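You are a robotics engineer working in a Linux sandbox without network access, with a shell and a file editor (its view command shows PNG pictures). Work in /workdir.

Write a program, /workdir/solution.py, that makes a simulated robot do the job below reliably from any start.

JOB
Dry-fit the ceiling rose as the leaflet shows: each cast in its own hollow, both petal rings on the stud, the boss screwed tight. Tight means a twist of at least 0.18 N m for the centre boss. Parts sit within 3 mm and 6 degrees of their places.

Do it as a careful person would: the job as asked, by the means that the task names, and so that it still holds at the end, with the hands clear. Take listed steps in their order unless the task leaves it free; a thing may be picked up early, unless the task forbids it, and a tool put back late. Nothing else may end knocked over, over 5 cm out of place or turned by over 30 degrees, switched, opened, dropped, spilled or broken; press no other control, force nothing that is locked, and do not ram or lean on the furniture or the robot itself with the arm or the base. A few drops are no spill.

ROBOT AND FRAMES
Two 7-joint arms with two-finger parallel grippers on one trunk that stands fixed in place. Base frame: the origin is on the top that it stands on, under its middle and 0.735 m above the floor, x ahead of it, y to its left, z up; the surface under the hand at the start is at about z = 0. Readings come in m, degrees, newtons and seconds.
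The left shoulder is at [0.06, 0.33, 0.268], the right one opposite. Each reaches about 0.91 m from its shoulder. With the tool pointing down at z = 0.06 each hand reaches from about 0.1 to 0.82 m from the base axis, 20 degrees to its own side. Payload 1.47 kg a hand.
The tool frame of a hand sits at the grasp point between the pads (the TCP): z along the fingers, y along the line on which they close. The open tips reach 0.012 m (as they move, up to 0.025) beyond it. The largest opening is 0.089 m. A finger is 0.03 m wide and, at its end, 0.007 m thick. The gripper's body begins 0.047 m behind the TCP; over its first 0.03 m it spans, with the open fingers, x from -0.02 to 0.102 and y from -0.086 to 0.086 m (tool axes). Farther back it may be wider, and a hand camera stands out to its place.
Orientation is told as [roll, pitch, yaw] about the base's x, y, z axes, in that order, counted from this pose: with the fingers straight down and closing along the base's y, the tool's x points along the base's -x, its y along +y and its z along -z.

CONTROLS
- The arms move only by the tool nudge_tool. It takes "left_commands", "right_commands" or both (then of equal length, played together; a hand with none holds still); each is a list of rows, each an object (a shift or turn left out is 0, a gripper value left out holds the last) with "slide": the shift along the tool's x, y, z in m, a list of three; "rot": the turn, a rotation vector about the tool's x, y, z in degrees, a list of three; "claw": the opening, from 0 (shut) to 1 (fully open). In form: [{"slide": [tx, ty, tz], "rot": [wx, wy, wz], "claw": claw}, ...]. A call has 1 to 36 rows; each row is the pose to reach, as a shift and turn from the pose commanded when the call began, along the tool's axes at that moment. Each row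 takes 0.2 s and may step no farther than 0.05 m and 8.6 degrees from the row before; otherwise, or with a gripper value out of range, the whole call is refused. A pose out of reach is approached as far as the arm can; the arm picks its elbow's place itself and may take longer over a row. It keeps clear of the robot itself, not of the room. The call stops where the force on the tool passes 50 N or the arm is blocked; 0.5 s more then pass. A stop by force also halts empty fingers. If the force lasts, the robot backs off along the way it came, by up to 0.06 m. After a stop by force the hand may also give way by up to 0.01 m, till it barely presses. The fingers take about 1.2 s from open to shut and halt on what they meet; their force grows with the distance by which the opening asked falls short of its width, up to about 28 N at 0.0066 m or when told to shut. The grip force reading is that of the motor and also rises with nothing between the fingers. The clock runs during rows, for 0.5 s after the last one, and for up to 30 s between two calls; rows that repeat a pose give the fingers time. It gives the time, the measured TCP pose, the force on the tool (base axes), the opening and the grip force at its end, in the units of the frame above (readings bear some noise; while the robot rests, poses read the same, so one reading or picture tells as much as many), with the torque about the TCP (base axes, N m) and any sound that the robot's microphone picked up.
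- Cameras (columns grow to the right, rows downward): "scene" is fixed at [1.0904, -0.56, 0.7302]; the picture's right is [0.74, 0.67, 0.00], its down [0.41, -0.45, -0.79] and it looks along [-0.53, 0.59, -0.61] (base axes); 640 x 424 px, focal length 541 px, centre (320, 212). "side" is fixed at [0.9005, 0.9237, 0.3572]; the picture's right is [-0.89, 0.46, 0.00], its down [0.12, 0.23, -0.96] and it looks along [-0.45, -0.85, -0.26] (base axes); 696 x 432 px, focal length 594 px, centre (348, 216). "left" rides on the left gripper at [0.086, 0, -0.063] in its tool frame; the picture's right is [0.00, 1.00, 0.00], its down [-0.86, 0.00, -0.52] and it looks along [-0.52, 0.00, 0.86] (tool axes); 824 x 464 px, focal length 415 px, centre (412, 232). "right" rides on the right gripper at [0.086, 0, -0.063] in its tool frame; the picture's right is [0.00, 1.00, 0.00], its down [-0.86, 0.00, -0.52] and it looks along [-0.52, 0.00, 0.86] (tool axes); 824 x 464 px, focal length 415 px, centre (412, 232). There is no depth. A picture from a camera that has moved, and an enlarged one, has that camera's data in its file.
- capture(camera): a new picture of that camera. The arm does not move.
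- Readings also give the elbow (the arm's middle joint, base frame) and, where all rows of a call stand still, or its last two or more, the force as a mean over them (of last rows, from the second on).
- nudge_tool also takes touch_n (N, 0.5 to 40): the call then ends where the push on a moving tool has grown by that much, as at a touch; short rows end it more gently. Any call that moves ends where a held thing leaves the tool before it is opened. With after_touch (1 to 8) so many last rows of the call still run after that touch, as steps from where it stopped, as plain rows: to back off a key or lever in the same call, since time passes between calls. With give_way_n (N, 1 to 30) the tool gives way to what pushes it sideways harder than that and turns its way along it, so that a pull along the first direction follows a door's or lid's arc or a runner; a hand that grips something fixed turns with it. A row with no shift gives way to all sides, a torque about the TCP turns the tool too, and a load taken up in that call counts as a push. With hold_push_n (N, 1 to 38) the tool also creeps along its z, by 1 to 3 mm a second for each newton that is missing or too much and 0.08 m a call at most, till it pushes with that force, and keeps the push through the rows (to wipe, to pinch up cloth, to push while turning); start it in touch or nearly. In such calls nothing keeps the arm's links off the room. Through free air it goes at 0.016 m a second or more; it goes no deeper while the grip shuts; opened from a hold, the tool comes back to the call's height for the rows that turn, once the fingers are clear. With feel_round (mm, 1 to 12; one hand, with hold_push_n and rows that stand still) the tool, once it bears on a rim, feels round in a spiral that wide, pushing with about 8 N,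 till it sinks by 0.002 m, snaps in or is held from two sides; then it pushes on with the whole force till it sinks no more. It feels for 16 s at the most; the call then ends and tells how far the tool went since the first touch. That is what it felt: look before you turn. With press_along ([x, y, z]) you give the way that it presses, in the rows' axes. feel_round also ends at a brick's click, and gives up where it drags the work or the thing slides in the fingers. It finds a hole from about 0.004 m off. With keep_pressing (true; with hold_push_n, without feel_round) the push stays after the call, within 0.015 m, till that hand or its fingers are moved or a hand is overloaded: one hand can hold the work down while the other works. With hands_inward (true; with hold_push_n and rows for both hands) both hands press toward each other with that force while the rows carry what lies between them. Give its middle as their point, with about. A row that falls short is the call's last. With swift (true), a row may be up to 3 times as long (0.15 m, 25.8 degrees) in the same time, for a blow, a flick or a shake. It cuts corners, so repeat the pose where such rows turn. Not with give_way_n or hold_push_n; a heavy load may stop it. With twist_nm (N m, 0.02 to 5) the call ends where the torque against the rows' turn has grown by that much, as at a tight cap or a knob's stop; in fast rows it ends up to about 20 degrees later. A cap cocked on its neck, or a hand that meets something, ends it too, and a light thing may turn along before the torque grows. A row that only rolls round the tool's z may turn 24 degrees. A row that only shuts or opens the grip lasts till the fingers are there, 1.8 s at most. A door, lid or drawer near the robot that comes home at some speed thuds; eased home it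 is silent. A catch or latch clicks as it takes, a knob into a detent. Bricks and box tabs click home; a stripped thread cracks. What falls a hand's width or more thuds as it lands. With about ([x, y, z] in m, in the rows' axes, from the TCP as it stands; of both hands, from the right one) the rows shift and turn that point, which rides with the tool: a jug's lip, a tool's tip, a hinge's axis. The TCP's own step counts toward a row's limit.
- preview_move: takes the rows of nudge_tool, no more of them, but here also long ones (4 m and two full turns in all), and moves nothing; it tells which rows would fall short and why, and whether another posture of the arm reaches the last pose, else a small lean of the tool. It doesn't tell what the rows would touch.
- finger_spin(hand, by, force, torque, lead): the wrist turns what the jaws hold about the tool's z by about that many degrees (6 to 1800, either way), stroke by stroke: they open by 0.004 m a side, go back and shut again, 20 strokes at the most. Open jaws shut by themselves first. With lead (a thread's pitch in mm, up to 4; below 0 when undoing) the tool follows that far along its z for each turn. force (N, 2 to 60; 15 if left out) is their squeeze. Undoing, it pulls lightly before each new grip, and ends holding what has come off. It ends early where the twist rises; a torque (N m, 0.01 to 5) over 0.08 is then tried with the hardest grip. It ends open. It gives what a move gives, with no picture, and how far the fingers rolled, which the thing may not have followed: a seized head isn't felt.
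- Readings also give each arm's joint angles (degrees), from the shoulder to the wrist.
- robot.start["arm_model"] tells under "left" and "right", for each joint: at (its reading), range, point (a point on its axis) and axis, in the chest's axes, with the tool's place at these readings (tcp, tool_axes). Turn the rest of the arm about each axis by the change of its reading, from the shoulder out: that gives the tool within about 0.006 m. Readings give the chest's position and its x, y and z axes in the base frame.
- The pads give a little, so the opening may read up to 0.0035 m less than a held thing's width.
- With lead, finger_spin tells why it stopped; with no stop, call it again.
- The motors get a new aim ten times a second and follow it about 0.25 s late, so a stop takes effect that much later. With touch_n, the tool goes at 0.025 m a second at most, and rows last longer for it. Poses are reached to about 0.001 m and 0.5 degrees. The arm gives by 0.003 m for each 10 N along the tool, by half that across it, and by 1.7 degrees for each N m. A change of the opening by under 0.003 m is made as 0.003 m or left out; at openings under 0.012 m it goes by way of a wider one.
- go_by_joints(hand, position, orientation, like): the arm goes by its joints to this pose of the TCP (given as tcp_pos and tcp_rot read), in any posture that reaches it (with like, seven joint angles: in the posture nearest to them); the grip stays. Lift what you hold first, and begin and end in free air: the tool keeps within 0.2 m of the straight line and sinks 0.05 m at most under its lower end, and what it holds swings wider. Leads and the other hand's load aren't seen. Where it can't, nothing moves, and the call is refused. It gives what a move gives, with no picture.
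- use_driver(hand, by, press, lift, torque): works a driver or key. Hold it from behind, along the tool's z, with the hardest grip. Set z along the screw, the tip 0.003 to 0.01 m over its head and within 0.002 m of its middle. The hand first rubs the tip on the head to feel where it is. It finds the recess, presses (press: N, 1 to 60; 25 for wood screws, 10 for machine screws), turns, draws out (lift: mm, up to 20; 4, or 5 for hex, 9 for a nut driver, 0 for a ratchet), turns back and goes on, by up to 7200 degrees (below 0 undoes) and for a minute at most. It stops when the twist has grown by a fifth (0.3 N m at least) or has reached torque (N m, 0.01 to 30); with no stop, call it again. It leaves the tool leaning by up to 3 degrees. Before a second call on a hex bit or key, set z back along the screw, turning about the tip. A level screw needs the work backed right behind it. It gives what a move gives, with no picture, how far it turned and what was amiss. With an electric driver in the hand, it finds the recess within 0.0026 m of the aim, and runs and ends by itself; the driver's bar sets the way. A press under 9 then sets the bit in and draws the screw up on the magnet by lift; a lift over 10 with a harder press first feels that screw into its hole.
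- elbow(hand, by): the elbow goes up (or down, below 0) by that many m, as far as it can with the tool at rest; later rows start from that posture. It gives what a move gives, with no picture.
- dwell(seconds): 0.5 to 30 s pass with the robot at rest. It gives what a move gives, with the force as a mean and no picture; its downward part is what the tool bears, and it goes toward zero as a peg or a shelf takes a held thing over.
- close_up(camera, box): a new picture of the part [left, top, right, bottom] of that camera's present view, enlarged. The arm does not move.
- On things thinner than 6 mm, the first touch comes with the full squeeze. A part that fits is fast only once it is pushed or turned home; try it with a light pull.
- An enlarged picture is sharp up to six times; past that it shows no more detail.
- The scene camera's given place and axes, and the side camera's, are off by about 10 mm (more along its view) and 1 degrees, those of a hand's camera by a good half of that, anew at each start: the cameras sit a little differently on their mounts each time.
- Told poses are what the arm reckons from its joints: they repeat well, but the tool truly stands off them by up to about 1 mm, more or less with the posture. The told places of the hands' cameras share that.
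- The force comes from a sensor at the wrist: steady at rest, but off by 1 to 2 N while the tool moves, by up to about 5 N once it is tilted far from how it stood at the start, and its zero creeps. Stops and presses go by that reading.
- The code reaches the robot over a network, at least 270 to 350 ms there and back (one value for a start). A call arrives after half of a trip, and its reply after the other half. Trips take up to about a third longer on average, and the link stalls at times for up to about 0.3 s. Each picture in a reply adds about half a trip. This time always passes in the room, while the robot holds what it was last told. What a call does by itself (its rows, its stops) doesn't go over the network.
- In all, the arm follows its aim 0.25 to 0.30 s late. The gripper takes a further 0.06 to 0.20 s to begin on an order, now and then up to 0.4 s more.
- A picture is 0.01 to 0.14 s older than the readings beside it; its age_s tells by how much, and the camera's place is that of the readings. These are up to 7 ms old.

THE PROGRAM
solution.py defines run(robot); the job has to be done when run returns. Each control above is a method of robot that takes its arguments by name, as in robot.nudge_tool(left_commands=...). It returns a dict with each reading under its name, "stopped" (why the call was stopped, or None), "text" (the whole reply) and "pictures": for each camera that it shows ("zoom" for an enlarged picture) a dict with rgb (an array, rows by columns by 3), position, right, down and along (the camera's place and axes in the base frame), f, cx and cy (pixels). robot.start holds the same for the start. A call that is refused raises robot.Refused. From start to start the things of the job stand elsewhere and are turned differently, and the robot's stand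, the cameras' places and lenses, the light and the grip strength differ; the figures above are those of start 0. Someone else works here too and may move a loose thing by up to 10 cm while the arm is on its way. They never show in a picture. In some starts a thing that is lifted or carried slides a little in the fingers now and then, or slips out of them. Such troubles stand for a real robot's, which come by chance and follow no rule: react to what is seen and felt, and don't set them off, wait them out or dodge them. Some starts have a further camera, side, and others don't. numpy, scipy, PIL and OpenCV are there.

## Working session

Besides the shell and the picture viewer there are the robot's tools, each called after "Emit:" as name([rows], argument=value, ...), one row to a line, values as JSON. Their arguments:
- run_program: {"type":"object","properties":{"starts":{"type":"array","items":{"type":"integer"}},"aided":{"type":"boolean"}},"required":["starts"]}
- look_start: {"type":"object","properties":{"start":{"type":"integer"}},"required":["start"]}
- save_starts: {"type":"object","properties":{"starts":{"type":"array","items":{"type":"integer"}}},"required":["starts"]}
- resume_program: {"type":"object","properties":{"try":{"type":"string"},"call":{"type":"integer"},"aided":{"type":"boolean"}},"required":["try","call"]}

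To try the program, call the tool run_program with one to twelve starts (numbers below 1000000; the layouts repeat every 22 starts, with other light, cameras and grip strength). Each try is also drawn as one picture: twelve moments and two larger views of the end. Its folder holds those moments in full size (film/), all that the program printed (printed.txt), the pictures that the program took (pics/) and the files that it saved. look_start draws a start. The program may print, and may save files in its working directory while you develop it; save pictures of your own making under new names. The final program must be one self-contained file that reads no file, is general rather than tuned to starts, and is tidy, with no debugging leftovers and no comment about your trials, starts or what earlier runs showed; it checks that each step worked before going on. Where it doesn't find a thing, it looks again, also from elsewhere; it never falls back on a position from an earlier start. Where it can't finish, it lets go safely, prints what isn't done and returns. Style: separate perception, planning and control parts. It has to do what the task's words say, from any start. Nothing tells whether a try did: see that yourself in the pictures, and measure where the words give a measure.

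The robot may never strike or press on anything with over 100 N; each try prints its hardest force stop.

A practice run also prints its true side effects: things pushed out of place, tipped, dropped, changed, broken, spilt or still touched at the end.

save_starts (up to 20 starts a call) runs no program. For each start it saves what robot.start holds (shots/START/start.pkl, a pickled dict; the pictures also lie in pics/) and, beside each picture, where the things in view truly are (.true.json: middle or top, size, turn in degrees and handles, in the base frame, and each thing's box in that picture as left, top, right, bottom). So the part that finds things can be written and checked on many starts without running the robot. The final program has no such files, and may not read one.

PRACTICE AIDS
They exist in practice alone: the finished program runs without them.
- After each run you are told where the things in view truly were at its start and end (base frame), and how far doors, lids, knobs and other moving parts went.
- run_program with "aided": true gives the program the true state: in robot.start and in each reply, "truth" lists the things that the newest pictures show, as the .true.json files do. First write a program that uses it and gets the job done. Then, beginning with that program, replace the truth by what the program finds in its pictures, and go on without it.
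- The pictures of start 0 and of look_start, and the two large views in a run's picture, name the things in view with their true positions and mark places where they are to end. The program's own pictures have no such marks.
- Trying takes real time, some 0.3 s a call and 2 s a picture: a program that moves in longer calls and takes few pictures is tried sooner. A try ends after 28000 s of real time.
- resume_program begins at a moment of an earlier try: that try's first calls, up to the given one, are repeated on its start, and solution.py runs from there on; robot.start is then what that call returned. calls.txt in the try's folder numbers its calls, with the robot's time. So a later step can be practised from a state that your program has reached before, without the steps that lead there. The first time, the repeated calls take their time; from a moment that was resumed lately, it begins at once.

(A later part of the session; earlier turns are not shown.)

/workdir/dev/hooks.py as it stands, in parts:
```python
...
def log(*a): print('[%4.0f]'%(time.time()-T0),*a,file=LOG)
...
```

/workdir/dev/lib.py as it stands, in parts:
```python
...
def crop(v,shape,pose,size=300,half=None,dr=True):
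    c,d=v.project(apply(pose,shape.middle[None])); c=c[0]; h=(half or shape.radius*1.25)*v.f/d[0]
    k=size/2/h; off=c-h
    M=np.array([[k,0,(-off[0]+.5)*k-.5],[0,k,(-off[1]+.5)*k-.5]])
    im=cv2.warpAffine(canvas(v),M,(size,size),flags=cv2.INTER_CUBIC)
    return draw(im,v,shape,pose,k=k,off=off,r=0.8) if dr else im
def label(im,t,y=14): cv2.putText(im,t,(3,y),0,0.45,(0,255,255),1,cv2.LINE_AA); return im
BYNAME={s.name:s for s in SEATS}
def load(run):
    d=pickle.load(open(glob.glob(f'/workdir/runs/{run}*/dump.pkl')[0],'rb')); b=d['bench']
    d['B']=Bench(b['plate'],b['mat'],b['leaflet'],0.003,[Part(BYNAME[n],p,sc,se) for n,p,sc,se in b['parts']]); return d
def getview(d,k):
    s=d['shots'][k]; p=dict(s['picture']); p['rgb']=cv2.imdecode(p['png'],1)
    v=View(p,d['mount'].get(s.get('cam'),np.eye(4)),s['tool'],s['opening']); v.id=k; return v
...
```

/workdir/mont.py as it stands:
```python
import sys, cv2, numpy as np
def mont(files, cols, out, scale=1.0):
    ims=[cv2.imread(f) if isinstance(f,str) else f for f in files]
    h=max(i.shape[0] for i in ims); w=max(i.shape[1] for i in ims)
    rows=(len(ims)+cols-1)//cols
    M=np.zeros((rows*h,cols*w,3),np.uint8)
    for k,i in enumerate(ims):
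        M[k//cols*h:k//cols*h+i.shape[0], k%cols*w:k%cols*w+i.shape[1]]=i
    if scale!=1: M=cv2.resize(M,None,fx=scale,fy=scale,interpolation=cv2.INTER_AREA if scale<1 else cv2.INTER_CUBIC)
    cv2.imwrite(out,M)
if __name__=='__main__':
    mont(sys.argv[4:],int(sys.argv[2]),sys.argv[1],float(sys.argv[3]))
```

Emit:
run_program(starts=[1,3,4,5,9,10,11,12,13,15,16,17], aided=true)

```text
start 1: the program ran to its end; ended at 858 s after 419 calls; force stops 0; side effects: none; picture: runs/026_start1/film.png
truly, at the start (base frame, m): broad leaf cast middle [0.6, 0.165, 0.019], turned -177.0 degrees; slim leaf cast middle [0.585, 0.298, 0.019], turned 8.0 degrees; flower cast middle [0.672, -0.482, 0.019], turned 55.0 degrees; beaded border cast middle [0.677, -0.358, 0.019], turned 5.0 degrees; broad leaf cast middle [0.6, 0.24, 0.019], turned 176.0 degrees; slim leaf cast middle [0.613, 0.404, 0.016], turned 40.0 degrees; flower cast middle [0.48, -0.496, 0.019], turned -66.0 degrees; beaded border cast middle [0.601, -0.338, 0.019], turned 172.0 degrees; broad leaf cast middle [0.49, 0.165, 0.019], turned 178.0 degrees; slim leaf cast middle [0.5, 0.302, 0.019], turned -176.0 degrees; flower cast middle [0.332, -0.477, 0.019], turned 10.0 degrees; beaded border cast middle [0.479, -0.335, 0.019], turned -179.0 degrees; broad leaf cast middle [0.505, 0.229, 0.019], turned 7.0 degrees; slim leaf cast middle [0.534, 0.359, 0.019], turned -132.0 degrees; flower cast middle [0.382, -0.487, 0.019], turned -103.0 degrees; beaded border cast middle [0.323, -0.33, 0.019], turned -70.0 degrees
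truly, at the end (base frame, m): broad leaf cast middle [0.491, -0.136, 0.031], turned -91.0 degrees; slim leaf cast middle [0.542, -0.007, 0.031], turned 44.0 degrees; flower cast middle [0.398, 0.033, 0.031], turned 14.0 degrees; beaded border cast middle [0.616, -0.06, 0.031], turned 0.0 degrees; broad leaf cast middle [0.413, -0.059, 0.031], turned 180.0 degrees; slim leaf cast middle [0.542, -0.111, 0.031], turned -46.0 degrees; flower cast middle [0.397, -0.151, 0.031], turned -74.0 degrees; beaded border cast middle [0.365, -0.059, 0.031], turned 180.0 degrees; broad leaf cast middle [0.567, -0.059, 0.031], turned 0.0 degrees; slim leaf cast middle [0.438, -0.008, 0.031], turned 134.0 degrees; flower cast middle [0.583, -0.151, 0.031], turned 19.0 degrees; beaded border cast middle [0.49, -0.185, 0.031], turned -90.0 degrees; broad leaf cast middle [0.491, 0.017, 0.031], turned 90.0 degrees; slim leaf cast middle [0.439, -0.111, 0.031], turned -135.0 degrees; flower cast middle [0.583, 0.033, 0.031], turned 103.0 degrees; beaded border cast middle [0.491, 0.066, 0.031], turned 90.0 degrees
Hitch: the slim leaf would not go home
Hitch: the boss has slid in the fingers
Done: the rose is fitted and the boss is tight.

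start 3: the program ran to its end; ended at 951 s after 432 calls; force stops 0; side effects: none; picture: runs/026_start3/film.png
truly, at the start (base frame, m): broad leaf cast middle [0.6, 0.165, 0.019], turned -177.0 degrees; slim leaf cast middle [0.6, 0.302, 0.019], turned 177.0 degrees; flower cast middle [0.534, -0.52, 0.015], turned 61.0 degrees; beaded border cast middle [0.615, -0.335, 0.019], turned -178.0 degrees; broad leaf cast middle [0.6, 0.24, 0.019], turned 176.0 degrees; slim leaf cast middle [0.648, 0.356, 0.019], turned 120.0 degrees; flower cast middle [0.328, -0.452, 0.019], turned 6.0 degrees; beaded border cast middle [0.547, -0.335, 0.019], turned 179.0 degrees; broad leaf cast middle [0.49, 0.165, 0.019], turned 178.0 degrees; slim leaf cast middle [0.5, 0.302, 0.019], turned -176.0 degrees; flower cast middle [0.427, -0.474, 0.019], turned -12.0 degrees; beaded border cast middle [0.479, -0.335, 0.019], turned -179.0 degrees; broad leaf cast middle [0.49, 0.24, 0.019], turned -175.0 degrees; slim leaf cast middle [0.409, 0.403, 0.016], turned 72.0 degrees; flower cast middle [0.35, -0.353, 0.019], turned -151.0 degrees; beaded border cast middle [0.41, -0.352, 0.019], turned -177.0 degrees
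truly, at the end (base frame, m): broad leaf cast middle [0.491, -0.136, 0.031], turned -90.0 degrees; slim leaf cast middle [0.439, -0.007, 0.031], turned 135.0 degrees; flower cast middle [0.582, 0.033, 0.031], turned 164.0 degrees; beaded border cast middle [0.616, -0.06, 0.031], turned 0.0 degrees; broad leaf cast middle [0.414, -0.06, 0.031], turned -180.0 degrees; slim leaf cast middle [0.439, -0.112, 0.031], turned -135.0 degrees; flower cast middle [0.398, -0.152, 0.031], turned 104.0 degrees; beaded border cast middle [0.49, 0.066, 0.031], turned 89.0 degrees; broad leaf cast middle [0.567, -0.059, 0.031], turned 0.0 degrees; slim leaf cast middle [0.543, -0.008, 0.031], turned 45.0 degrees; flower cast middle [0.583, -0.152, 0.031], turned 75.0 degrees; beaded border cast middle [0.365, -0.06, 0.031], turned 179.0 degrees; broad leaf cast middle [0.49, 0.017, 0.031], turned 90.0 degrees; slim leaf cast middle [0.542, -0.11, 0.031], turned -43.0 degrees; flower cast middle [0.398, 0.034, 0.031], turned 17.0 degrees; beaded border cast middle [0.491, -0.185, 0.031], turned -90.0 degrees
Hitch: the broad leaf was not between the fingers
Hitch: the beaded border has slid in the fingers
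Done: the rose is fitted and the boss is tight.

start 4: the program ran to its end; ended at 939 s after 454 calls; force stops 0; side effects: none; picture: runs/026_start4/film.png
truly, at the start (base frame, m): broad leaf cast middle [0.6, 0.065, 0.019], turned -177.0 degrees; slim leaf cast middle [0.6, 0.202, 0.019], turned 177.0 degrees; flower cast middle [0.555, -0.457, 0.019], turned -152.0 degrees; beaded border cast middle [0.615, -0.435, 0.019], turned -178.0 degrees; broad leaf cast middle [0.6, 0.14, 0.019], turned 176.0 degrees; slim leaf cast middle [0.6, 0.255, 0.019], turned -178.0 degrees; flower cast middle [0.353, -0.606, 0.019], turned -112.0 degrees; beaded border cast middle [0.539, -0.59, 0.019], turned -1.0 degrees; broad leaf cast middle [0.49, 0.065, 0.019], turned 178.0 degrees; slim leaf cast middle [0.508, 0.194, 0.019], turned 3.0 degrees; flower cast middle [0.365, -0.362, 0.019], turned -130.0 degrees; beaded border cast middle [0.479, -0.435, 0.019], turned -179.0 degrees; broad leaf cast middle [0.49, 0.14, 0.019], turned -175.0 degrees; slim leaf cast middle [0.544, 0.252, 0.019], turned 85.0 degrees; flower cast middle [0.479, -0.607, 0.019], turned 27.0 degrees; beaded border cast middle [0.33, -0.456, 0.019], turned 127.0 degrees
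truly, at the end (base frame, m): broad leaf cast middle [0.49, -0.236, 0.031], turned -90.0 degrees; slim leaf cast middle [0.542, -0.211, 0.031], turned -45.0 degrees; flower cast middle [0.583, -0.252, 0.031], turned -47.0 degrees; beaded border cast middle [0.49, -0.035, 0.031], turned 90.0 degrees; broad leaf cast middle [0.414, -0.159, 0.031], turned 179.0 degrees; slim leaf cast middle [0.438, -0.108, 0.031], turned 135.0 degrees; flower cast middle [0.583, -0.066, 0.031], turned -16.0 degrees; beaded border cast middle [0.616, -0.158, 0.031], turned 0.0 degrees; broad leaf cast middle [0.566, -0.16, 0.031], turned -1.0 degrees; slim leaf cast middle [0.542, -0.108, 0.031], turned 45.0 degrees; flower cast middle [0.398, -0.251, 0.031], turned -135.0 degrees; beaded border cast middle [0.489, -0.285, 0.031], turned -90.0 degrees; broad leaf cast middle [0.491, -0.083, 0.031], turned 90.0 degrees; slim leaf cast middle [0.439, -0.211, 0.031], turned -135.0 degrees; flower cast middle [0.398, -0.067, 0.031], turned 75.0 degrees; beaded border cast middle [0.365, -0.159, 0.031], turned 180.0 degrees
Hitch: the broad leaf was not between the fingers
Hitch: the broad leaf has slid in the fingers
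Hitch: the beaded border would not go home
Done: the rose is fitted and the boss is tight.

start 5: the program ran to its end; ended at 1146 s after 557 calls; force stops 0; side effects: none; picture: runs/026_start5/film.png
truly, at the start (base frame, m): broad leaf cast middle [0.6, 0.165, 0.019], turned -177.0 degrees; slim leaf cast middle [0.571, 0.302, 0.019], turned -15.0 degrees; flower cast middle [0.338, -0.419, 0.019], turned 76.0 degrees; beaded border cast middle [0.626, -0.391, 0.019], turned 8.0 degrees; broad leaf cast middle [0.6, 0.24, 0.019], turned 176.0 degrees; slim leaf cast middle [0.578, 0.365, 0.019], turned 54.0 degrees; flower cast middle [0.559, -0.509, 0.019], turned 8.0 degrees; beaded border cast middle [0.547, -0.335, 0.019], turned 179.0 degrees; broad leaf cast middle [0.49, 0.165, 0.019], turned 178.0 degrees; slim leaf cast middle [0.5, 0.302, 0.019], turned -176.0 degrees; flower cast middle [0.425, -0.263, 0.019], turned -141.0 degrees; beaded border cast middle [0.479, -0.335, 0.019], turned -179.0 degrees; broad leaf cast middle [0.49, 0.24, 0.019], turned -175.0 degrees; slim leaf cast middle [0.673, 0.328, 0.019], turned -70.0 degrees; flower cast middle [0.329, -0.517, 0.016], turned 12.0 degrees; beaded border cast middle [0.344, -0.336, 0.019], turned -102.0 degrees
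truly, at the end (base frame, m): broad leaf cast middle [0.489, 0.015, 0.031], turned 90.0 degrees; slim leaf cast middle [0.54, -0.112, 0.031], turned -45.0 degrees; flower cast middle [0.395, -0.153, 0.031], turned -15.0 degrees; beaded border cast middle [0.489, 0.064, 0.031], turned 89.0 degrees; broad leaf cast middle [0.489, -0.138, 0.031], turned -90.0 degrees; slim leaf cast middle [0.54, -0.009, 0.031], turned 45.0 degrees; flower cast middle [0.397, 0.032, 0.031], turned 135.0 degrees; beaded border cast middle [0.364, -0.061, 0.031], turned 180.0 degrees; broad leaf cast middle [0.565, -0.061, 0.031], turned 0.0 degrees; slim leaf cast middle [0.438, -0.009, 0.031], turned 135.0 degrees; flower cast middle [0.582, -0.153, 0.031], turned -106.0 degrees; beaded border cast middle [0.489, -0.186, 0.031], turned -90.0 degrees; broad leaf cast middle [0.412, -0.061, 0.031], turned 180.0 degrees; slim leaf cast middle [0.437, -0.113, 0.031], turned -135.0 degrees; flower cast middle [0.581, 0.033, 0.031], turned 105.0 degrees; beaded border cast middle [0.614, -0.062, 0.031], turned -1.0 degrees
Hitch: the broad leaf slipped out of the fingers
Hitch: the broad leaf would not go home
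Hitch: the flower would not go home
Hitch: the beaded border would not go home
Hitch: the beaded border slipped out of the fingers
Done: the rose is fitted and the boss is tight.

start 9: the program ran to its end; ended at 984 s after 475 calls; force stops 0; side effects: none; picture: runs/026_start9/film.png
truly, at the start (base frame, m): broad leaf cast middle [0.6, 0.065, 0.019], turned -177.0 degrees; slim leaf cast middle [0.6, 0.202, 0.019], turned 177.0 degrees; flower cast middle [0.669, -0.574, 0.019], turned -145.0 degrees; beaded border cast middle [0.641, -0.409, 0.019], turned 3.0 degrees; broad leaf cast middle [0.6, 0.14, 0.019], turned 176.0 degrees; slim leaf cast middle [0.644, 0.252, 0.019], turned -150.0 degrees; flower cast middle [0.461, -0.618, 0.016], turned 125.0 degrees; beaded border cast middle [0.311, -0.536, 0.016], turned 7.0 degrees; broad leaf cast middle [0.49, 0.065, 0.019], turned 178.0 degrees; slim leaf cast middle [0.5, 0.202, 0.019], turned -176.0 degrees; flower cast middle [0.539, -0.477, 0.019], turned 39.0 degrees; beaded border cast middle [0.479, -0.435, 0.019], turned -179.0 degrees; broad leaf cast middle [0.49, 0.14, 0.019], turned -175.0 degrees; slim leaf cast middle [0.446, 0.223, 0.019], turned 96.0 degrees; flower cast middle [0.451, -0.558, 0.019], turned -41.0 degrees; beaded border cast middle [0.411, -0.435, 0.019], turned 178.0 degrees
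truly, at the end (base frame, m): broad leaf cast middle [0.414, -0.161, 0.031], turned -180.0 degrees; slim leaf cast middle [0.542, -0.109, 0.031], turned 45.0 degrees; flower cast middle [0.583, -0.253, 0.031], turned -165.0 degrees; beaded border cast middle [0.489, -0.035, 0.031], turned 90.0 degrees; broad leaf cast middle [0.489, -0.085, 0.031], turned 90.0 degrees; slim leaf cast middle [0.437, -0.109, 0.031], turned 135.0 degrees; flower cast middle [0.398, -0.253, 0.031], turned 104.0 degrees; beaded border cast middle [0.615, -0.16, 0.031], turned 1.0 degrees; broad leaf cast middle [0.566, -0.16, 0.031], turned 0.0 degrees; slim leaf cast middle [0.438, -0.213, 0.031], turned -135.0 degrees; flower cast middle [0.583, -0.067, 0.031], turned 165.0 degrees; beaded border cast middle [0.49, -0.286, 0.031], turned -90.0 degrees; broad leaf cast middle [0.49, -0.237, 0.031], turned -90.0 degrees; slim leaf cast middle [0.542, -0.211, 0.031], turned -45.0 degrees; flower cast middle [0.397, -0.068, 0.031], turned 136.0 degrees; beaded border cast middle [0.364, -0.161, 0.031], turned -180.0 degrees
Hitch: the flower would not go home
Hitch: the flower would not go home
Hitch: the beaded border would not go home
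Hitch: the beaded border would not go home
Done: the rose is fitted and the boss is tight.

start 10: the program ran to its end; ended at 837 s after 396 calls; force stops 0; side effects: none; picture: runs/026_start10/film.png
truly, at the start (base frame, m): broad leaf cast middle [0.6, 0.165, 0.019], turned -177.0 degrees; slim leaf cast middle [0.6, 0.302, 0.019], turned 177.0 degrees; flower cast middle [0.651, -0.519, 0.015], turned -63.0 degrees; beaded border cast middle [0.641, -0.392, 0.019], turned 14.0 degrees; broad leaf cast middle [0.6, 0.24, 0.019], turned 176.0 degrees; slim leaf cast middle [0.672, 0.398, 0.018], turned -90.0 degrees; flower cast middle [0.578, -0.449, 0.019], turned 179.0 degrees; beaded border cast middle [0.547, -0.335, 0.019], turned 179.0 degrees; broad leaf cast middle [0.49, 0.165, 0.019], turned 178.0 degrees; slim leaf cast middle [0.5, 0.302, 0.019], turned -176.0 degrees; flower cast middle [0.448, -0.467, 0.019], turned -50.0 degrees; beaded border cast middle [0.328, -0.363, 0.019], turned -167.0 degrees; broad leaf cast middle [0.49, 0.24, 0.019], turned -175.0 degrees; slim leaf cast middle [0.331, 0.4, 0.017], turned -74.0 degrees; flower cast middle [0.383, -0.52, 0.015], turned -167.0 degrees; beaded border cast middle [0.411, -0.335, 0.019], turned 178.0 degrees
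truly, at the end (base frame, m): broad leaf cast middle [0.567, -0.061, 0.031], turned 0.0 degrees; slim leaf cast middle [0.542, -0.009, 0.031], turned 45.0 degrees; flower cast middle [0.398, 0.031, 0.031], turned 135.0 degrees; beaded border cast middle [0.615, -0.061, 0.031], turned 0.0 degrees; broad leaf cast middle [0.49, -0.137, 0.031], turned -90.0 degrees; slim leaf cast middle [0.542, -0.112, 0.031], turned -45.0 degrees; flower cast middle [0.398, -0.153, 0.031], turned -75.0 degrees; beaded border cast middle [0.491, -0.186, 0.031], turned -90.0 degrees; broad leaf cast middle [0.414, -0.061, 0.031], turned -180.0 degrees; slim leaf cast middle [0.438, -0.009, 0.031], turned 135.0 degrees; flower cast middle [0.583, -0.152, 0.031], turned -46.0 degrees; beaded border cast middle [0.365, -0.061, 0.031], turned -179.0 degrees; broad leaf cast middle [0.491, 0.016, 0.031], turned 90.0 degrees; slim leaf cast middle [0.439, -0.112, 0.031], turned -135.0 degrees; flower cast middle [0.583, 0.033, 0.031], turned 167.0 degrees; beaded border cast middle [0.491, 0.065, 0.031], turned 90.0 degrees
Hitch: the broad leaf was not between the fingers
Hitch: the flower would not go home
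Done: the rose is fitted and the boss is tight.

start 11: the program ran to its end; ended at 1054 s after 511 calls; force stops 0; side effects: none; picture: runs/026_start11/film.png
truly, at the start (base frame, m): broad leaf cast middle [0.444, 0.021, 0.019], turned -37.0 degrees; slim leaf cast middle [0.352, 0.143, 0.019], turned -138.0 degrees; flower cast middle [0.925, -0.325, 0.019], turned 170.0 degrees; beaded border cast middle [0.813, -0.268, 0.019], turned -166.0 degrees; broad leaf cast middle [0.404, 0.105, 0.019], turned -143.0 degrees; slim leaf cast middle [0.278, 0.243, 0.011], turned -114.0 degrees; flower cast middle [0.884, -0.409, 0.019], turned -105.0 degrees; beaded border cast middle [0.765, -0.345, 0.019], turned -136.0 degrees; broad leaf cast middle [0.371, -0.032, 0.019], turned -137.0 degrees; slim leaf cast middle [0.281, 0.072, 0.019], turned -131.0 degrees; flower cast middle [0.869, -0.473, 0.019], turned 52.0 degrees; beaded border cast middle [0.717, -0.393, 0.019], turned -134.0 degrees; broad leaf cast middle [0.318, 0.021, 0.019], turned -130.0 degrees; slim leaf cast middle [0.494, 0.109, 0.019], turned 138.0 degrees; flower cast middle [0.641, -0.449, 0.019], turned -44.0 degrees; beaded border cast middle [0.647, -0.559, 0.016], turned -132.0 degrees
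truly, at the end (base frame, m): broad leaf cast middle [0.478, -0.244, 0.031], turned -135.0 degrees; slim leaf cast middle [0.458, -0.19, 0.031], turned 180.0 degrees; flower cast middle [0.925, -0.325, 0.019], turned 170.0 degrees; beaded border cast middle [0.813, -0.268, 0.019], turned -166.0 degrees; broad leaf cast middle [0.585, -0.136, 0.031], turned 44.0 degrees; slim leaf cast middle [0.391, -0.053, 0.035], turned -135.0 degrees; flower cast middle [0.884, -0.409, 0.019], turned -105.0 degrees; beaded border cast middle [0.765, -0.345, 0.019], turned -136.0 degrees; broad leaf cast middle [0.585, -0.245, 0.031], turned -45.0 degrees; slim leaf cast middle [0.532, -0.117, 0.031], turned 90.0 degrees; flower cast middle [0.869, -0.473, 0.019], turned 52.0 degrees; beaded border cast middle [0.717, -0.393, 0.019], turned -134.0 degrees; broad leaf cast middle [0.477, -0.136, 0.031], turned 135.0 degrees; slim leaf cast middle [0.604, -0.19, 0.031], turned 0.0 degrees; flower cast middle [0.641, -0.449, 0.019], turned -44.0 degrees; beaded border cast middle [0.647, -0.559, 0.016], turned -132.0 degrees
Hitch: no way to take a slim leaf
Hitch: no way to take a slim leaf
Hitch: no way to take a slim leaf
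Hitch: no way to take a slim leaf
Hitch: no way to take a slim leaf
Hitch: no way to take a slim leaf
Hitch: no way to take a slim leaf
Hitch: no way to take a slim leaf
Hitch: no way to take a slim leaf
Hitch: no way to take a slim leaf
Hitch: no way to take a slim leaf
Hitch: no way to take a slim leaf
Not done: 1 x slim leaf not in place; 4 x flower not in place; 4 x beaded border not in place; 1 x large petal ring not in place; 1 x small petal ring not in place; 1 x boss not in place; the boss is not tight

start 12: the program ran to its end; ended at 811 s after 386 calls; force stops 0; side effects: none; picture: runs/026_start12/film.png
truly, at the start (base frame, m): broad leaf cast middle [0.6, 0.165, 0.019], turned -177.0 degrees; slim leaf cast middle [0.6, 0.302, 0.019], turned 177.0 degrees; flower cast middle [0.602, -0.474, 0.019], turned 158.0 degrees; beaded border cast middle [0.615, -0.334, 0.019], turned -178.0 degrees; broad leaf cast middle [0.6, 0.24, 0.019], turned 176.0 degrees; slim leaf cast middle [0.577, 0.383, 0.019], turned -108.0 degrees; flower cast middle [0.437, -0.443, 0.019], turned -173.0 degrees; beaded border cast middle [0.547, -0.335, 0.019], turned 179.0 degrees; broad leaf cast middle [0.49, 0.165, 0.019], turned 178.0 degrees; slim leaf cast middle [0.5, 0.302, 0.019], turned -176.0 degrees; flower cast middle [0.343, -0.272, 0.019], turned 24.0 degrees; beaded border cast middle [0.479, -0.335, 0.019], turned -179.0 degrees; broad leaf cast middle [0.49, 0.24, 0.019], turned -175.0 degrees; slim leaf cast middle [0.297, 0.295, 0.01], turned -62.0 degrees; flower cast middle [0.322, -0.491, 0.019], turned 147.0 degrees; beaded border cast middle [0.327, -0.394, 0.019], turned -107.0 degrees
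truly, at the end (base frame, m): broad leaf cast middle [0.49, -0.136, 0.031], turned -90.0 degrees; slim leaf cast middle [0.438, -0.007, 0.031], turned 135.0 degrees; flower cast middle [0.396, 0.034, 0.031], turned 75.0 degrees; beaded border cast middle [0.489, 0.066, 0.031], turned 90.0 degrees; broad leaf cast middle [0.489, 0.016, 0.031], turned 90.0 degrees; slim leaf cast middle [0.542, -0.111, 0.031], turned -45.0 degrees; flower cast middle [0.583, 0.034, 0.031], turned -74.0 degrees; beaded border cast middle [0.365, -0.06, 0.031], turned 180.0 degrees; broad leaf cast middle [0.566, -0.059, 0.031], turned 0.0 degrees; slim leaf cast middle [0.542, -0.008, 0.031], turned 45.0 degrees; flower cast middle [0.397, -0.153, 0.031], turned -16.0 degrees; beaded border cast middle [0.615, -0.059, 0.031], turned 0.0 degrees; broad leaf cast middle [0.414, -0.059, 0.031], turned 180.0 degrees; slim leaf cast middle [0.438, -0.111, 0.031], turned -135.0 degrees; flower cast middle [0.582, -0.152, 0.031], turned -164.0 degrees; beaded border cast middle [0.489, -0.184, 0.031], turned -89.0 degrees
Done: the rose is fitted and the boss is tight.

start 13: the program ran to its end; ended at 832 s after 393 calls; force stops 0; side effects: none; picture: runs/026_start13/film.png
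truly, at the start (base frame, m): broad leaf cast middle [0.6, 0.165, 0.019], turned -177.0 degrees; slim leaf cast middle [0.576, 0.301, 0.019], turned -33.0 degrees; flower cast middle [0.594, -0.497, 0.019], turned 107.0 degrees; beaded border cast middle [0.612, -0.386, 0.019], turned -12.0 degrees; broad leaf cast middle [0.6, 0.24, 0.019], turned 176.0 degrees; slim leaf cast middle [0.671, 0.37, 0.019], turned -99.0 degrees; flower cast middle [0.488, -0.494, 0.019], turned 130.0 degrees; beaded border cast middle [0.547, -0.335, 0.019], turned 179.0 degrees; broad leaf cast middle [0.49, 0.165, 0.019], turned 178.0 degrees; slim leaf cast middle [0.5, 0.302, 0.019], turned -176.0 degrees; flower cast middle [0.333, -0.471, 0.019], turned 125.0 degrees; beaded border cast middle [0.489, -0.36, 0.019], turned -175.0 degrees; broad leaf cast middle [0.49, 0.24, 0.019], turned -175.0 degrees; slim leaf cast middle [0.422, 0.363, 0.019], turned -59.0 degrees; flower cast middle [0.409, -0.485, 0.019], turned 13.0 degrees; beaded border cast middle [0.354, -0.377, 0.019], turned -114.0 degrees
truly, at the end (base frame, m): broad leaf cast middle [0.567, -0.06, 0.031], turned 0.0 degrees; slim leaf cast middle [0.542, -0.008, 0.031], turned 45.0 degrees; flower cast middle [0.397, -0.151, 0.031], turned 106.0 degrees; beaded border cast middle [0.615, -0.06, 0.031], turned 0.0 degrees; broad leaf cast middle [0.49, 0.017, 0.031], turned 90.0 degrees; slim leaf cast middle [0.541, -0.111, 0.031], turned -45.0 degrees; flower cast middle [0.583, 0.033, 0.031], turned 165.0 degrees; beaded border cast middle [0.49, 0.066, 0.031], turned 90.0 degrees; broad leaf cast middle [0.413, -0.06, 0.031], turned -180.0 degrees; slim leaf cast middle [0.439, -0.007, 0.031], turned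 135.0 degrees; flower cast middle [0.583, -0.152, 0.031], turned -165.0 degrees; beaded border cast middle [0.364, -0.06, 0.031], turned 180.0 degrees; broad leaf cast middle [0.49, -0.135, 0.031], turned -90.0 degrees; slim leaf cast middle [0.438, -0.111, 0.031], turned -135.0 degrees; flower cast middle [0.398, 0.033, 0.031], turned 136.0 degrees; beaded border cast middle [0.489, -0.185, 0.031], turned -90.0 degrees
Hitch: the slim leaf was not between the fingers
Done: the rose is fitted and the boss is tight.

start 15: the program ran to its end; ended at 815 s after 394 calls; force stops 0; side effects: none; picture: runs/026_start15/film.png
truly, at the start (base frame, m): broad leaf cast middle [0.6, 0.165, 0.019], turned -177.0 degrees; slim leaf cast middle [0.6, 0.302, 0.019], turned 177.0 degrees; flower cast middle [0.473, -0.448, 0.019], turned 89.0 degrees; beaded border cast middle [0.623, -0.484, 0.019], turned -162.0 degrees; broad leaf cast middle [0.6, 0.24, 0.019], turned 176.0 degrees; slim leaf cast middle [0.407, 0.331, 0.019], turned -146.0 degrees; flower cast middle [0.418, -0.458, 0.019], turned 14.0 degrees; beaded border cast middle [0.6, -0.34, 0.019], turned -110.0 degrees; broad leaf cast middle [0.49, 0.165, 0.019], turned 178.0 degrees; slim leaf cast middle [0.5, 0.302, 0.019], turned -176.0 degrees; flower cast middle [0.355, -0.316, 0.019], turned -51.0 degrees; beaded border cast middle [0.479, -0.335, 0.019], turned -179.0 degrees; broad leaf cast middle [0.49, 0.24, 0.019], turned -175.0 degrees; slim leaf cast middle [0.666, 0.316, 0.019], turned 57.0 degrees; flower cast middle [0.332, -0.476, 0.019], turned -168.0 degrees; beaded border cast middle [0.418, -0.323, 0.019], turned 177.0 degrees
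truly, at the end (base frame, m): broad leaf cast middle [0.491, -0.137, 0.031], turned -90.0 degrees; slim leaf cast middle [0.439, -0.113, 0.031], turned -135.0 degrees; flower cast middle [0.584, -0.152, 0.031], turned 134.0 degrees; beaded border cast middle [0.491, -0.185, 0.031], turned -90.0 degrees; broad leaf cast middle [0.414, -0.061, 0.031], turned -180.0 degrees; slim leaf cast middle [0.439, -0.008, 0.031], turned 135.0 degrees; flower cast middle [0.398, 0.033, 0.031], turned 134.0 degrees; beaded border cast middle [0.616, -0.06, 0.031], turned 0.0 degrees; broad leaf cast middle [0.568, -0.06, 0.031], turned 0.0 degrees; slim leaf cast middle [0.543, -0.009, 0.031], turned 45.0 degrees; flower cast middle [0.584, 0.032, 0.031], turned -13.0 degrees; beaded border cast middle [0.366, -0.061, 0.031], turned 180.0 degrees; broad leaf cast middle [0.491, 0.016, 0.031], turned 90.0 degrees; slim leaf cast middle [0.543, -0.111, 0.031], turned -45.0 degrees; flower cast middle [0.398, -0.153, 0.031], turned -75.0 degrees; beaded border cast middle [0.49, 0.065, 0.031], turned 90.0 degrees
Hitch: the flower would not go home
Done: the rose is fitted and the boss is tight.

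start 16: the program ran to its end; ended at 844 s after 391 calls; force stops 0; side effects: none; picture: runs/026_start16/film.png
truly, at the start (base frame, m): broad leaf cast middle [0.6, 0.165, 0.019], turned -177.0 degrees; slim leaf cast middle [0.6, 0.302, 0.019], turned 177.0 degrees; flower cast middle [0.668, -0.491, 0.019], turned 115.0 degrees; beaded border cast middle [0.615, -0.334, 0.019], turned -178.0 degrees; broad leaf cast middle [0.6, 0.24, 0.019], turned 176.0 degrees; slim leaf cast middle [0.343, 0.34, 0.019], turned 15.0 degrees; flower cast middle [0.581, -0.464, 0.019], turned -17.0 degrees; beaded border cast middle [0.547, -0.335, 0.019], turned 179.0 degrees; broad leaf cast middle [0.49, 0.165, 0.019], turned 178.0 degrees; slim leaf cast middle [0.5, 0.302, 0.019], turned -176.0 degrees; flower cast middle [0.33, -0.334, 0.019], turned 125.0 degrees; beaded border cast middle [0.479, -0.335, 0.019], turned -179.0 degrees; broad leaf cast middle [0.47, 0.236, 0.019], turned -153.0 degrees; slim leaf cast middle [0.661, 0.358, 0.019], turned -108.0 degrees; flower cast middle [0.33, -0.486, 0.019], turned 179.0 degrees; beaded border cast middle [0.345, -0.415, 0.019], turned 76.0 degrees
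truly, at the end (base frame, m): broad leaf cast middle [0.567, -0.06, 0.031], turned 0.0 degrees; slim leaf cast middle [0.543, -0.008, 0.031], turned 45.0 degrees; flower cast middle [0.398, 0.033, 0.031], turned -105.0 degrees; beaded border cast middle [0.489, 0.066, 0.031], turned 90.0 degrees; broad leaf cast middle [0.49, 0.017, 0.031], turned 90.0 degrees; slim leaf cast middle [0.438, -0.112, 0.031], turned -136.0 degrees; flower cast middle [0.398, -0.152, 0.031], turned -15.0 degrees; beaded border cast middle [0.615, -0.06, 0.031], turned 0.0 degrees; broad leaf cast middle [0.49, -0.137, 0.031], turned -90.0 degrees; slim leaf cast middle [0.438, -0.007, 0.031], turned 135.0 degrees; flower cast middle [0.582, -0.153, 0.031], turned -161.0 degrees; beaded border cast middle [0.49, -0.185, 0.031], turned -90.0 degrees; broad leaf cast middle [0.415, -0.06, 0.031], turned -180.0 degrees; slim leaf cast middle [0.542, -0.111, 0.031], turned -46.0 degrees; flower cast middle [0.584, 0.033, 0.031], turned 106.0 degrees; beaded border cast middle [0.365, -0.06, 0.031], turned -180.0 degrees
Hitch: the slim leaf was not between the fingers
Done: the rose is fitted and the boss is tight.

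start 17: the program ran to its end; ended at 806 s after 370 calls; force stops 0; side effects: none; picture: runs/026_start17/film.png
truly, at the start (base frame, m): broad leaf cast middle [0.6, 0.165, 0.019], turned -177.0 degrees; slim leaf cast middle [0.6, 0.302, 0.019], turned 177.0 degrees; flower cast middle [0.678, -0.478, 0.019], turned 80.0 degrees; beaded border cast middle [0.665, -0.355, 0.019], turned -21.0 degrees; broad leaf cast middle [0.6, 0.24, 0.019], turned 176.0 degrees; slim leaf cast middle [0.527, 0.39, 0.019], turned 58.0 degrees; flower cast middle [0.479, -0.459, 0.019], turned 160.0 degrees; beaded border cast middle [0.547, -0.335, 0.019], turned 179.0 degrees; broad leaf cast middle [0.49, 0.165, 0.019], turned 178.0 degrees; slim leaf cast middle [0.5, 0.302, 0.019], turned -176.0 degrees; flower cast middle [0.342, -0.337, 0.019], turned -172.0 degrees; beaded border cast middle [0.479, -0.335, 0.019], turned -179.0 degrees; broad leaf cast middle [0.48, 0.23, 0.019], turned -169.0 degrees; slim leaf cast middle [0.404, 0.402, 0.016], turned 124.0 degrees; flower cast middle [0.328, -0.466, 0.019], turned -115.0 degrees; beaded border cast middle [0.411, -0.335, 0.019], turned 178.0 degrees
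truly, at the end (base frame, m): broad leaf cast middle [0.491, 0.017, 0.031], turned 90.0 degrees; slim leaf cast middle [0.439, -0.008, 0.031], turned 135.0 degrees; flower cast middle [0.583, 0.032, 0.031], turned -135.0 degrees; beaded border cast middle [0.616, -0.061, 0.031], turned 0.0 degrees; broad leaf cast middle [0.415, -0.059, 0.031], turned -180.0 degrees; slim leaf cast middle [0.542, -0.112, 0.031], turned -45.0 degrees; flower cast middle [0.583, -0.152, 0.031], turned -164.0 degrees; beaded border cast middle [0.49, -0.185, 0.031], turned -90.0 degrees; broad leaf cast middle [0.491, -0.136, 0.031], turned -90.0 degrees; slim leaf cast middle [0.543, -0.008, 0.031], turned 45.0 degrees; flower cast middle [0.398, -0.152, 0.031], turned 164.0 degrees; beaded border cast middle [0.366, -0.059, 0.031], turned 179.0 degrees; broad leaf cast middle [0.567, -0.06, 0.031], turned 0.0 degrees; slim leaf cast middle [0.438, -0.112, 0.031], turned -135.0 degrees; flower cast middle [0.397, 0.033, 0.031], turned -105.0 degrees; beaded border cast middle [0.49, 0.066, 0.031], turned 90.0 degrees
Hitch: the flower was not between the fingers
Done: the rose is fitted and the boss is tight.
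```

```bash
cd /workdir; ./lg 026_start11/ 'plate fit\|CHECK\|BETWEEN\|HOME\|HOVER\|DOWN\|TRUE' | sed -n '12,200p' | cut -c1-150 | head -90
```

```text
grep: runs/026_start11/*/log.txt: No such file or directory
```

View /workdir/runs/026_start11/film.png

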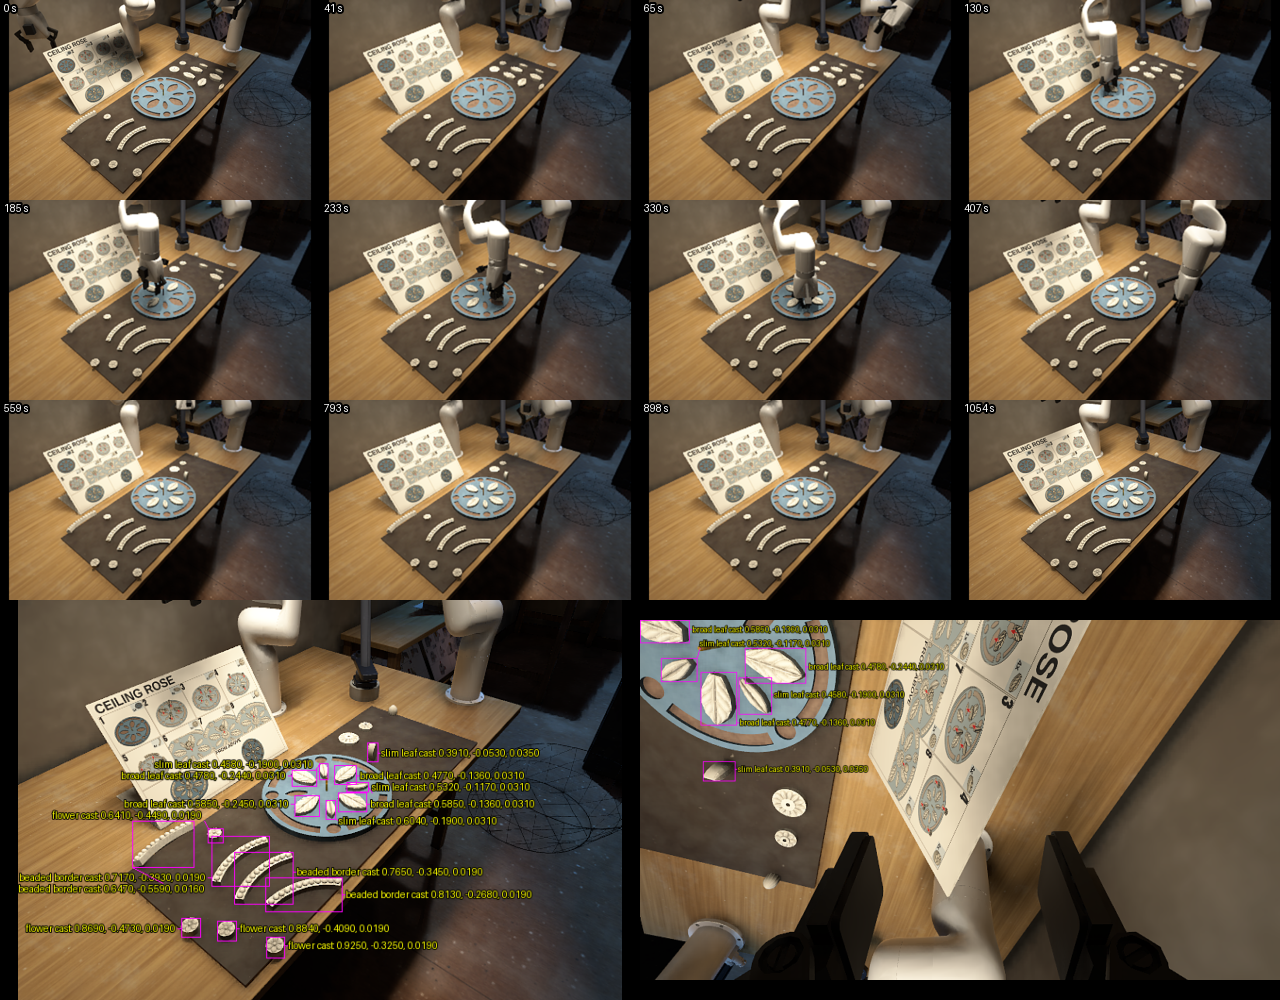

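```bash
cd /workdir && cat > lg <<'E'
#!/bin/bash
f=runs/$1/log.txt; [ -f $f ] || f=$(ls runs/$1*/log.txt | head -1)
grep -v '   #' $f | grep -v "${2:-XXXX}" | cut -c1-${3:-170}
E
./lg 026_start11 'plate fit\|BETWEEN\|HOME\|HOVER\|DOWN' | sed -n '38,90p'
```

```text
[ 262] PLAN slim leaf [0.281  0.0713 0.0192] tilt 0 sc 0.69 right tilts 0 0 seat 1 open 0.037
[ 265]       TRUE in tool slim leaf cast [13.8  0.1 21.7] yaw 179.7 tilt 0
[ 270]       TRUE in tool slim leaf cast [13.1 -0.3 22.2] yaw -179.4 tilt 0
[ 275] CHECK 136
[ 275] PLAN slim leaf [0.352  0.1425 0.0192] tilt 0 sc 0.69 right tilts 0 0 seat 2 open 0.037
[ 278] SEEN [-0.0005 -0.0005  0.    ] tilt 0.0 sc 0.67
[ 278] PLAN slim leaf [0.3515 0.142  0.0192] tilt 0 sc 0.67 right tilts 0 0 seat 2 open 0.037
[ 280]       TRUE in tool slim leaf cast [13.5 -0.1 22. ] yaw 179.7 tilt 0
[ 285]       TRUE in tool slim leaf cast [13.  -0.2 22.5] yaw -179.6 tilt 0
[ 292] FELT short -0.2 lateral [ 0.572  -0.7201]
[ 295] CHECK 151
[ 295] PLAN slim leaf [0.4937 0.1072 0.0181] tilt 9 sc 0.74 right tilts 9 0 seat 0 open 0.037
[ 298] SEEN [-0.0003  0.0005  0.001 ] tilt 0.0 sc 0.81
[ 298] PLAN slim leaf [0.4935 0.1076 0.0192] tilt 0 sc 0.81 right tilts 0 0 seat 0 open 0.037
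[ 299] SEEN [ 0.0003 -0.0001  0.    ] tilt 0.0 sc 0.85
[ 299] PLAN slim leaf [0.4938 0.1075 0.0192] tilt 0 sc 0.85 right tilts 0 0 seat 0 open 0.037
[ 302]       TRUE in tool slim leaf cast [-11.2   1.   22.3] yaw 0.1 tilt 0
[ 307]       TRUE in tool slim leaf cast [-10.2   0.5  22.1] yaw 0.4 tilt 0
[ 314] CHECK 167
[ 315] PLAN slim leaf [0.2802 0.2421 0.0089] tilt 55 sc 0.57 right tilts 10 30 seat None open 0.068
[ 318] SEEN [ 0.0005 -0.0014  0.0016] tilt 46.9 sc 0.68
[ 319] PLAN slim leaf [0.2806 0.2407 0.0105] tilt 47 sc 0.68 right tilts 4 30 seat None open 0.068
[ 321] SEEN [-0.0001  0.0004  0.001 ] tilt 42.0 sc 0.66
[ 322] PLAN slim leaf [0.2805 0.2411 0.0115] tilt 42 sc 0.66 right tilts 5 30 seat None open 0.068
[ 324]       TRUE in tool slim leaf cast [ 3.6  1.4 19.4] yaw 89.9 tilt 130
[ 336] CHECK 185
[ 336] PLAN slim leaf [ 0.3952 -0.0427  0.0204] tilt 177 sc 0.71 left tilts 28 60 seat None open 0.037
[ 341] SEEN [-0.001  -0.0005  0.0003] tilt 179.9 sc 0.95
[ 343] PLAN slim leaf [ 0.3942 -0.0432  0.0207] tilt 180 sc 0.95 left tilts 30 60 seat None open 0.037
[ 345]       TRUE in tool slim leaf cast [10.2  0.6 23.3] yaw 0.1 tilt 180
[ 358] CHECK 203
[ 359] PLAN slim leaf [0.6978 0.0135 0.011 ] tilt 142 sc 0.47 left tilts 8 60 seat None open 0.068
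[ 362] SEEN [0.0006 0.0014 0.    ] tilt 142.3 sc 0.10
[ 405] HITCH no way to take a slim leaf
[ 405] CHECK 235
[ 451] HITCH no way to take a slim leaf
[ 451] CHECK 260
[ 499] HITCH no way to take a slim leaf
[ 499] CHECK 285
[ 551] HITCH no way to take a slim leaf
[ 551] CHECK 310
[ 595] HITCH no way to take a slim leaf
[ 595] CHECK 335
[ 637] HITCH no way to take a slim leaf
[ 637] CHECK 360
[ 674] HITCH no way to take a slim leaf
[ 674] CHECK 385
[ 712] HITCH no way to take a slim leaf
[ 712] CHECK 410
[ 748] HITCH no way to take a slim leaf
[ 748] CHECK 435
[ 786] HITCH no way to take a slim leaf
[ 786] CHECK 460
```

```bash
cd /workdir && cat dev/t14.py; grep -n 'view' runs/026_start11/log.txt | sed -n '1,80p' | awk '{printf "%s %s %s %s %s| ", $2,$3,$4,$5,$6} END {print ""}'
```

```text
exec(open('/workdir/dev/lib.py').read())
d=load(sys.argv[1]); ids=[int(a) for a in sys.argv[2:]]
ims=[]
for vid,name,pose,plate in d['marks']:
    if vid in ids:
        v=getview(d,vid); im=canvas(v); draw(im,v,BYNAME[name],pose)
        if plate is not None: draw(im,v,PLATE,plate,col=(0,0,255))
        ims.append(label(im,str(vid)))
mont(ims,2,'view/a.png')
5] #2 view 1 left| 7] #4 view 2 left| 10] #6 view 3 left| 15] #8 view 4 left| 23] #12 view 5 right| 25] #14 view 6 right| 28] #16 view 7 right| 30] #18 view 8 right| 36] #20 view 9 right| 38] #22 view 10 right| 40] #24 view 11 right| 42] #26 view 12 right| 44] #28 view 13 right| 46] #30 view 14 right| 48] #32 view 15 right| 51] #35 view 16 left| 53] #37 view 17 left| 61] #40 view 18 left| 163] #45 view 19 right| 166] #47 view 20 right| 171] #52 view 21 right| 176] #57 view 22 right| 179] #60 view 23 right| 181] #62 view 24 right| 186] #66 view 25 right| 191] #71 view 26 right| 193] #74 view 27 right| 196] #76 view 28 right| 202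] #81 view 29 right| 207] #86 view 30 right| 210] #89 view 31 right| 212] #91 view 32 right| 218] #95 view 33 right| 227] #101 view 34 right| 228] #103 view 35 right| 230] #105 view 36 right| 233] #108 view 37 right| 236] #110 view 38 right| 240] #114 view 39 right| 259] #122 view 40 right| 262] #125 view 41 right| 265] #127 view 42 right| 270] #131 view 43 right| 275] #136 view 44 right| 278] #139 view 45 right| 280] #141 view 46 right| 285] #145 view 47 right| 295] #151 view 48 right| 298] #154 view 49 right| 299] #156 view 50 right| 302] #158 view 51 right| 307] #162 view 52 right| 313] #167 view 53 right| 318] #170 view 54 right| 321] #172 view 55 right| 324] #174 view 56 right| 333] #183 view 57 right| 335] #185 view 58 right| 341] #189 view 59 left| 345] #191 view 60 left| 356] #201 view 61 left| 358] #203 view 62 left| 362] #206 view 63 left| 363] #208 view 64 left| 366] #210 view 65 left| 369] #212 view 66 left| 373] #215 view 67 right| 374] #217 view 68 right| 376] #219 view 69 right| 378] #221 view 70 right| 380] #223 view 71 right| 382] #225 view 72 right| 383] #227 view 73 right| 385] #229 view 74 right| 387] #231 view 75 right| 389] #233 view 76 right| 390] #235 view 77 right| 413] #237 view 78 right| 415] #239 view 79 right| 417] #241 view 80 right| 
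```

```bash
cd /workdir && cat > dev/t30.py <<'E'
exec(open('/workdir/dev/lib.py').read())
d=load('026_start11'); ims=[]
M={vid:(name,pose) for vid,name,pose,pl in d['marks']}
for vid in (54,55,56):
    v=getview(d,vid); n,p=M[vid]; ims+= [label(crop(v,BYNAME[n],p,dr=False),str(vid)),crop(v,BYNAME[n],p)]
n,p=M[59]
for vid in (57,58,59,61,62,72): 
    v=getview(d,vid); ims.append(label(crop(v,BYNAME[n],p,dr=False,half=.05),str(vid)))
mont(ims,6,'view/a.png')
E
python dev/t30.py
```

```text
(no output)
```

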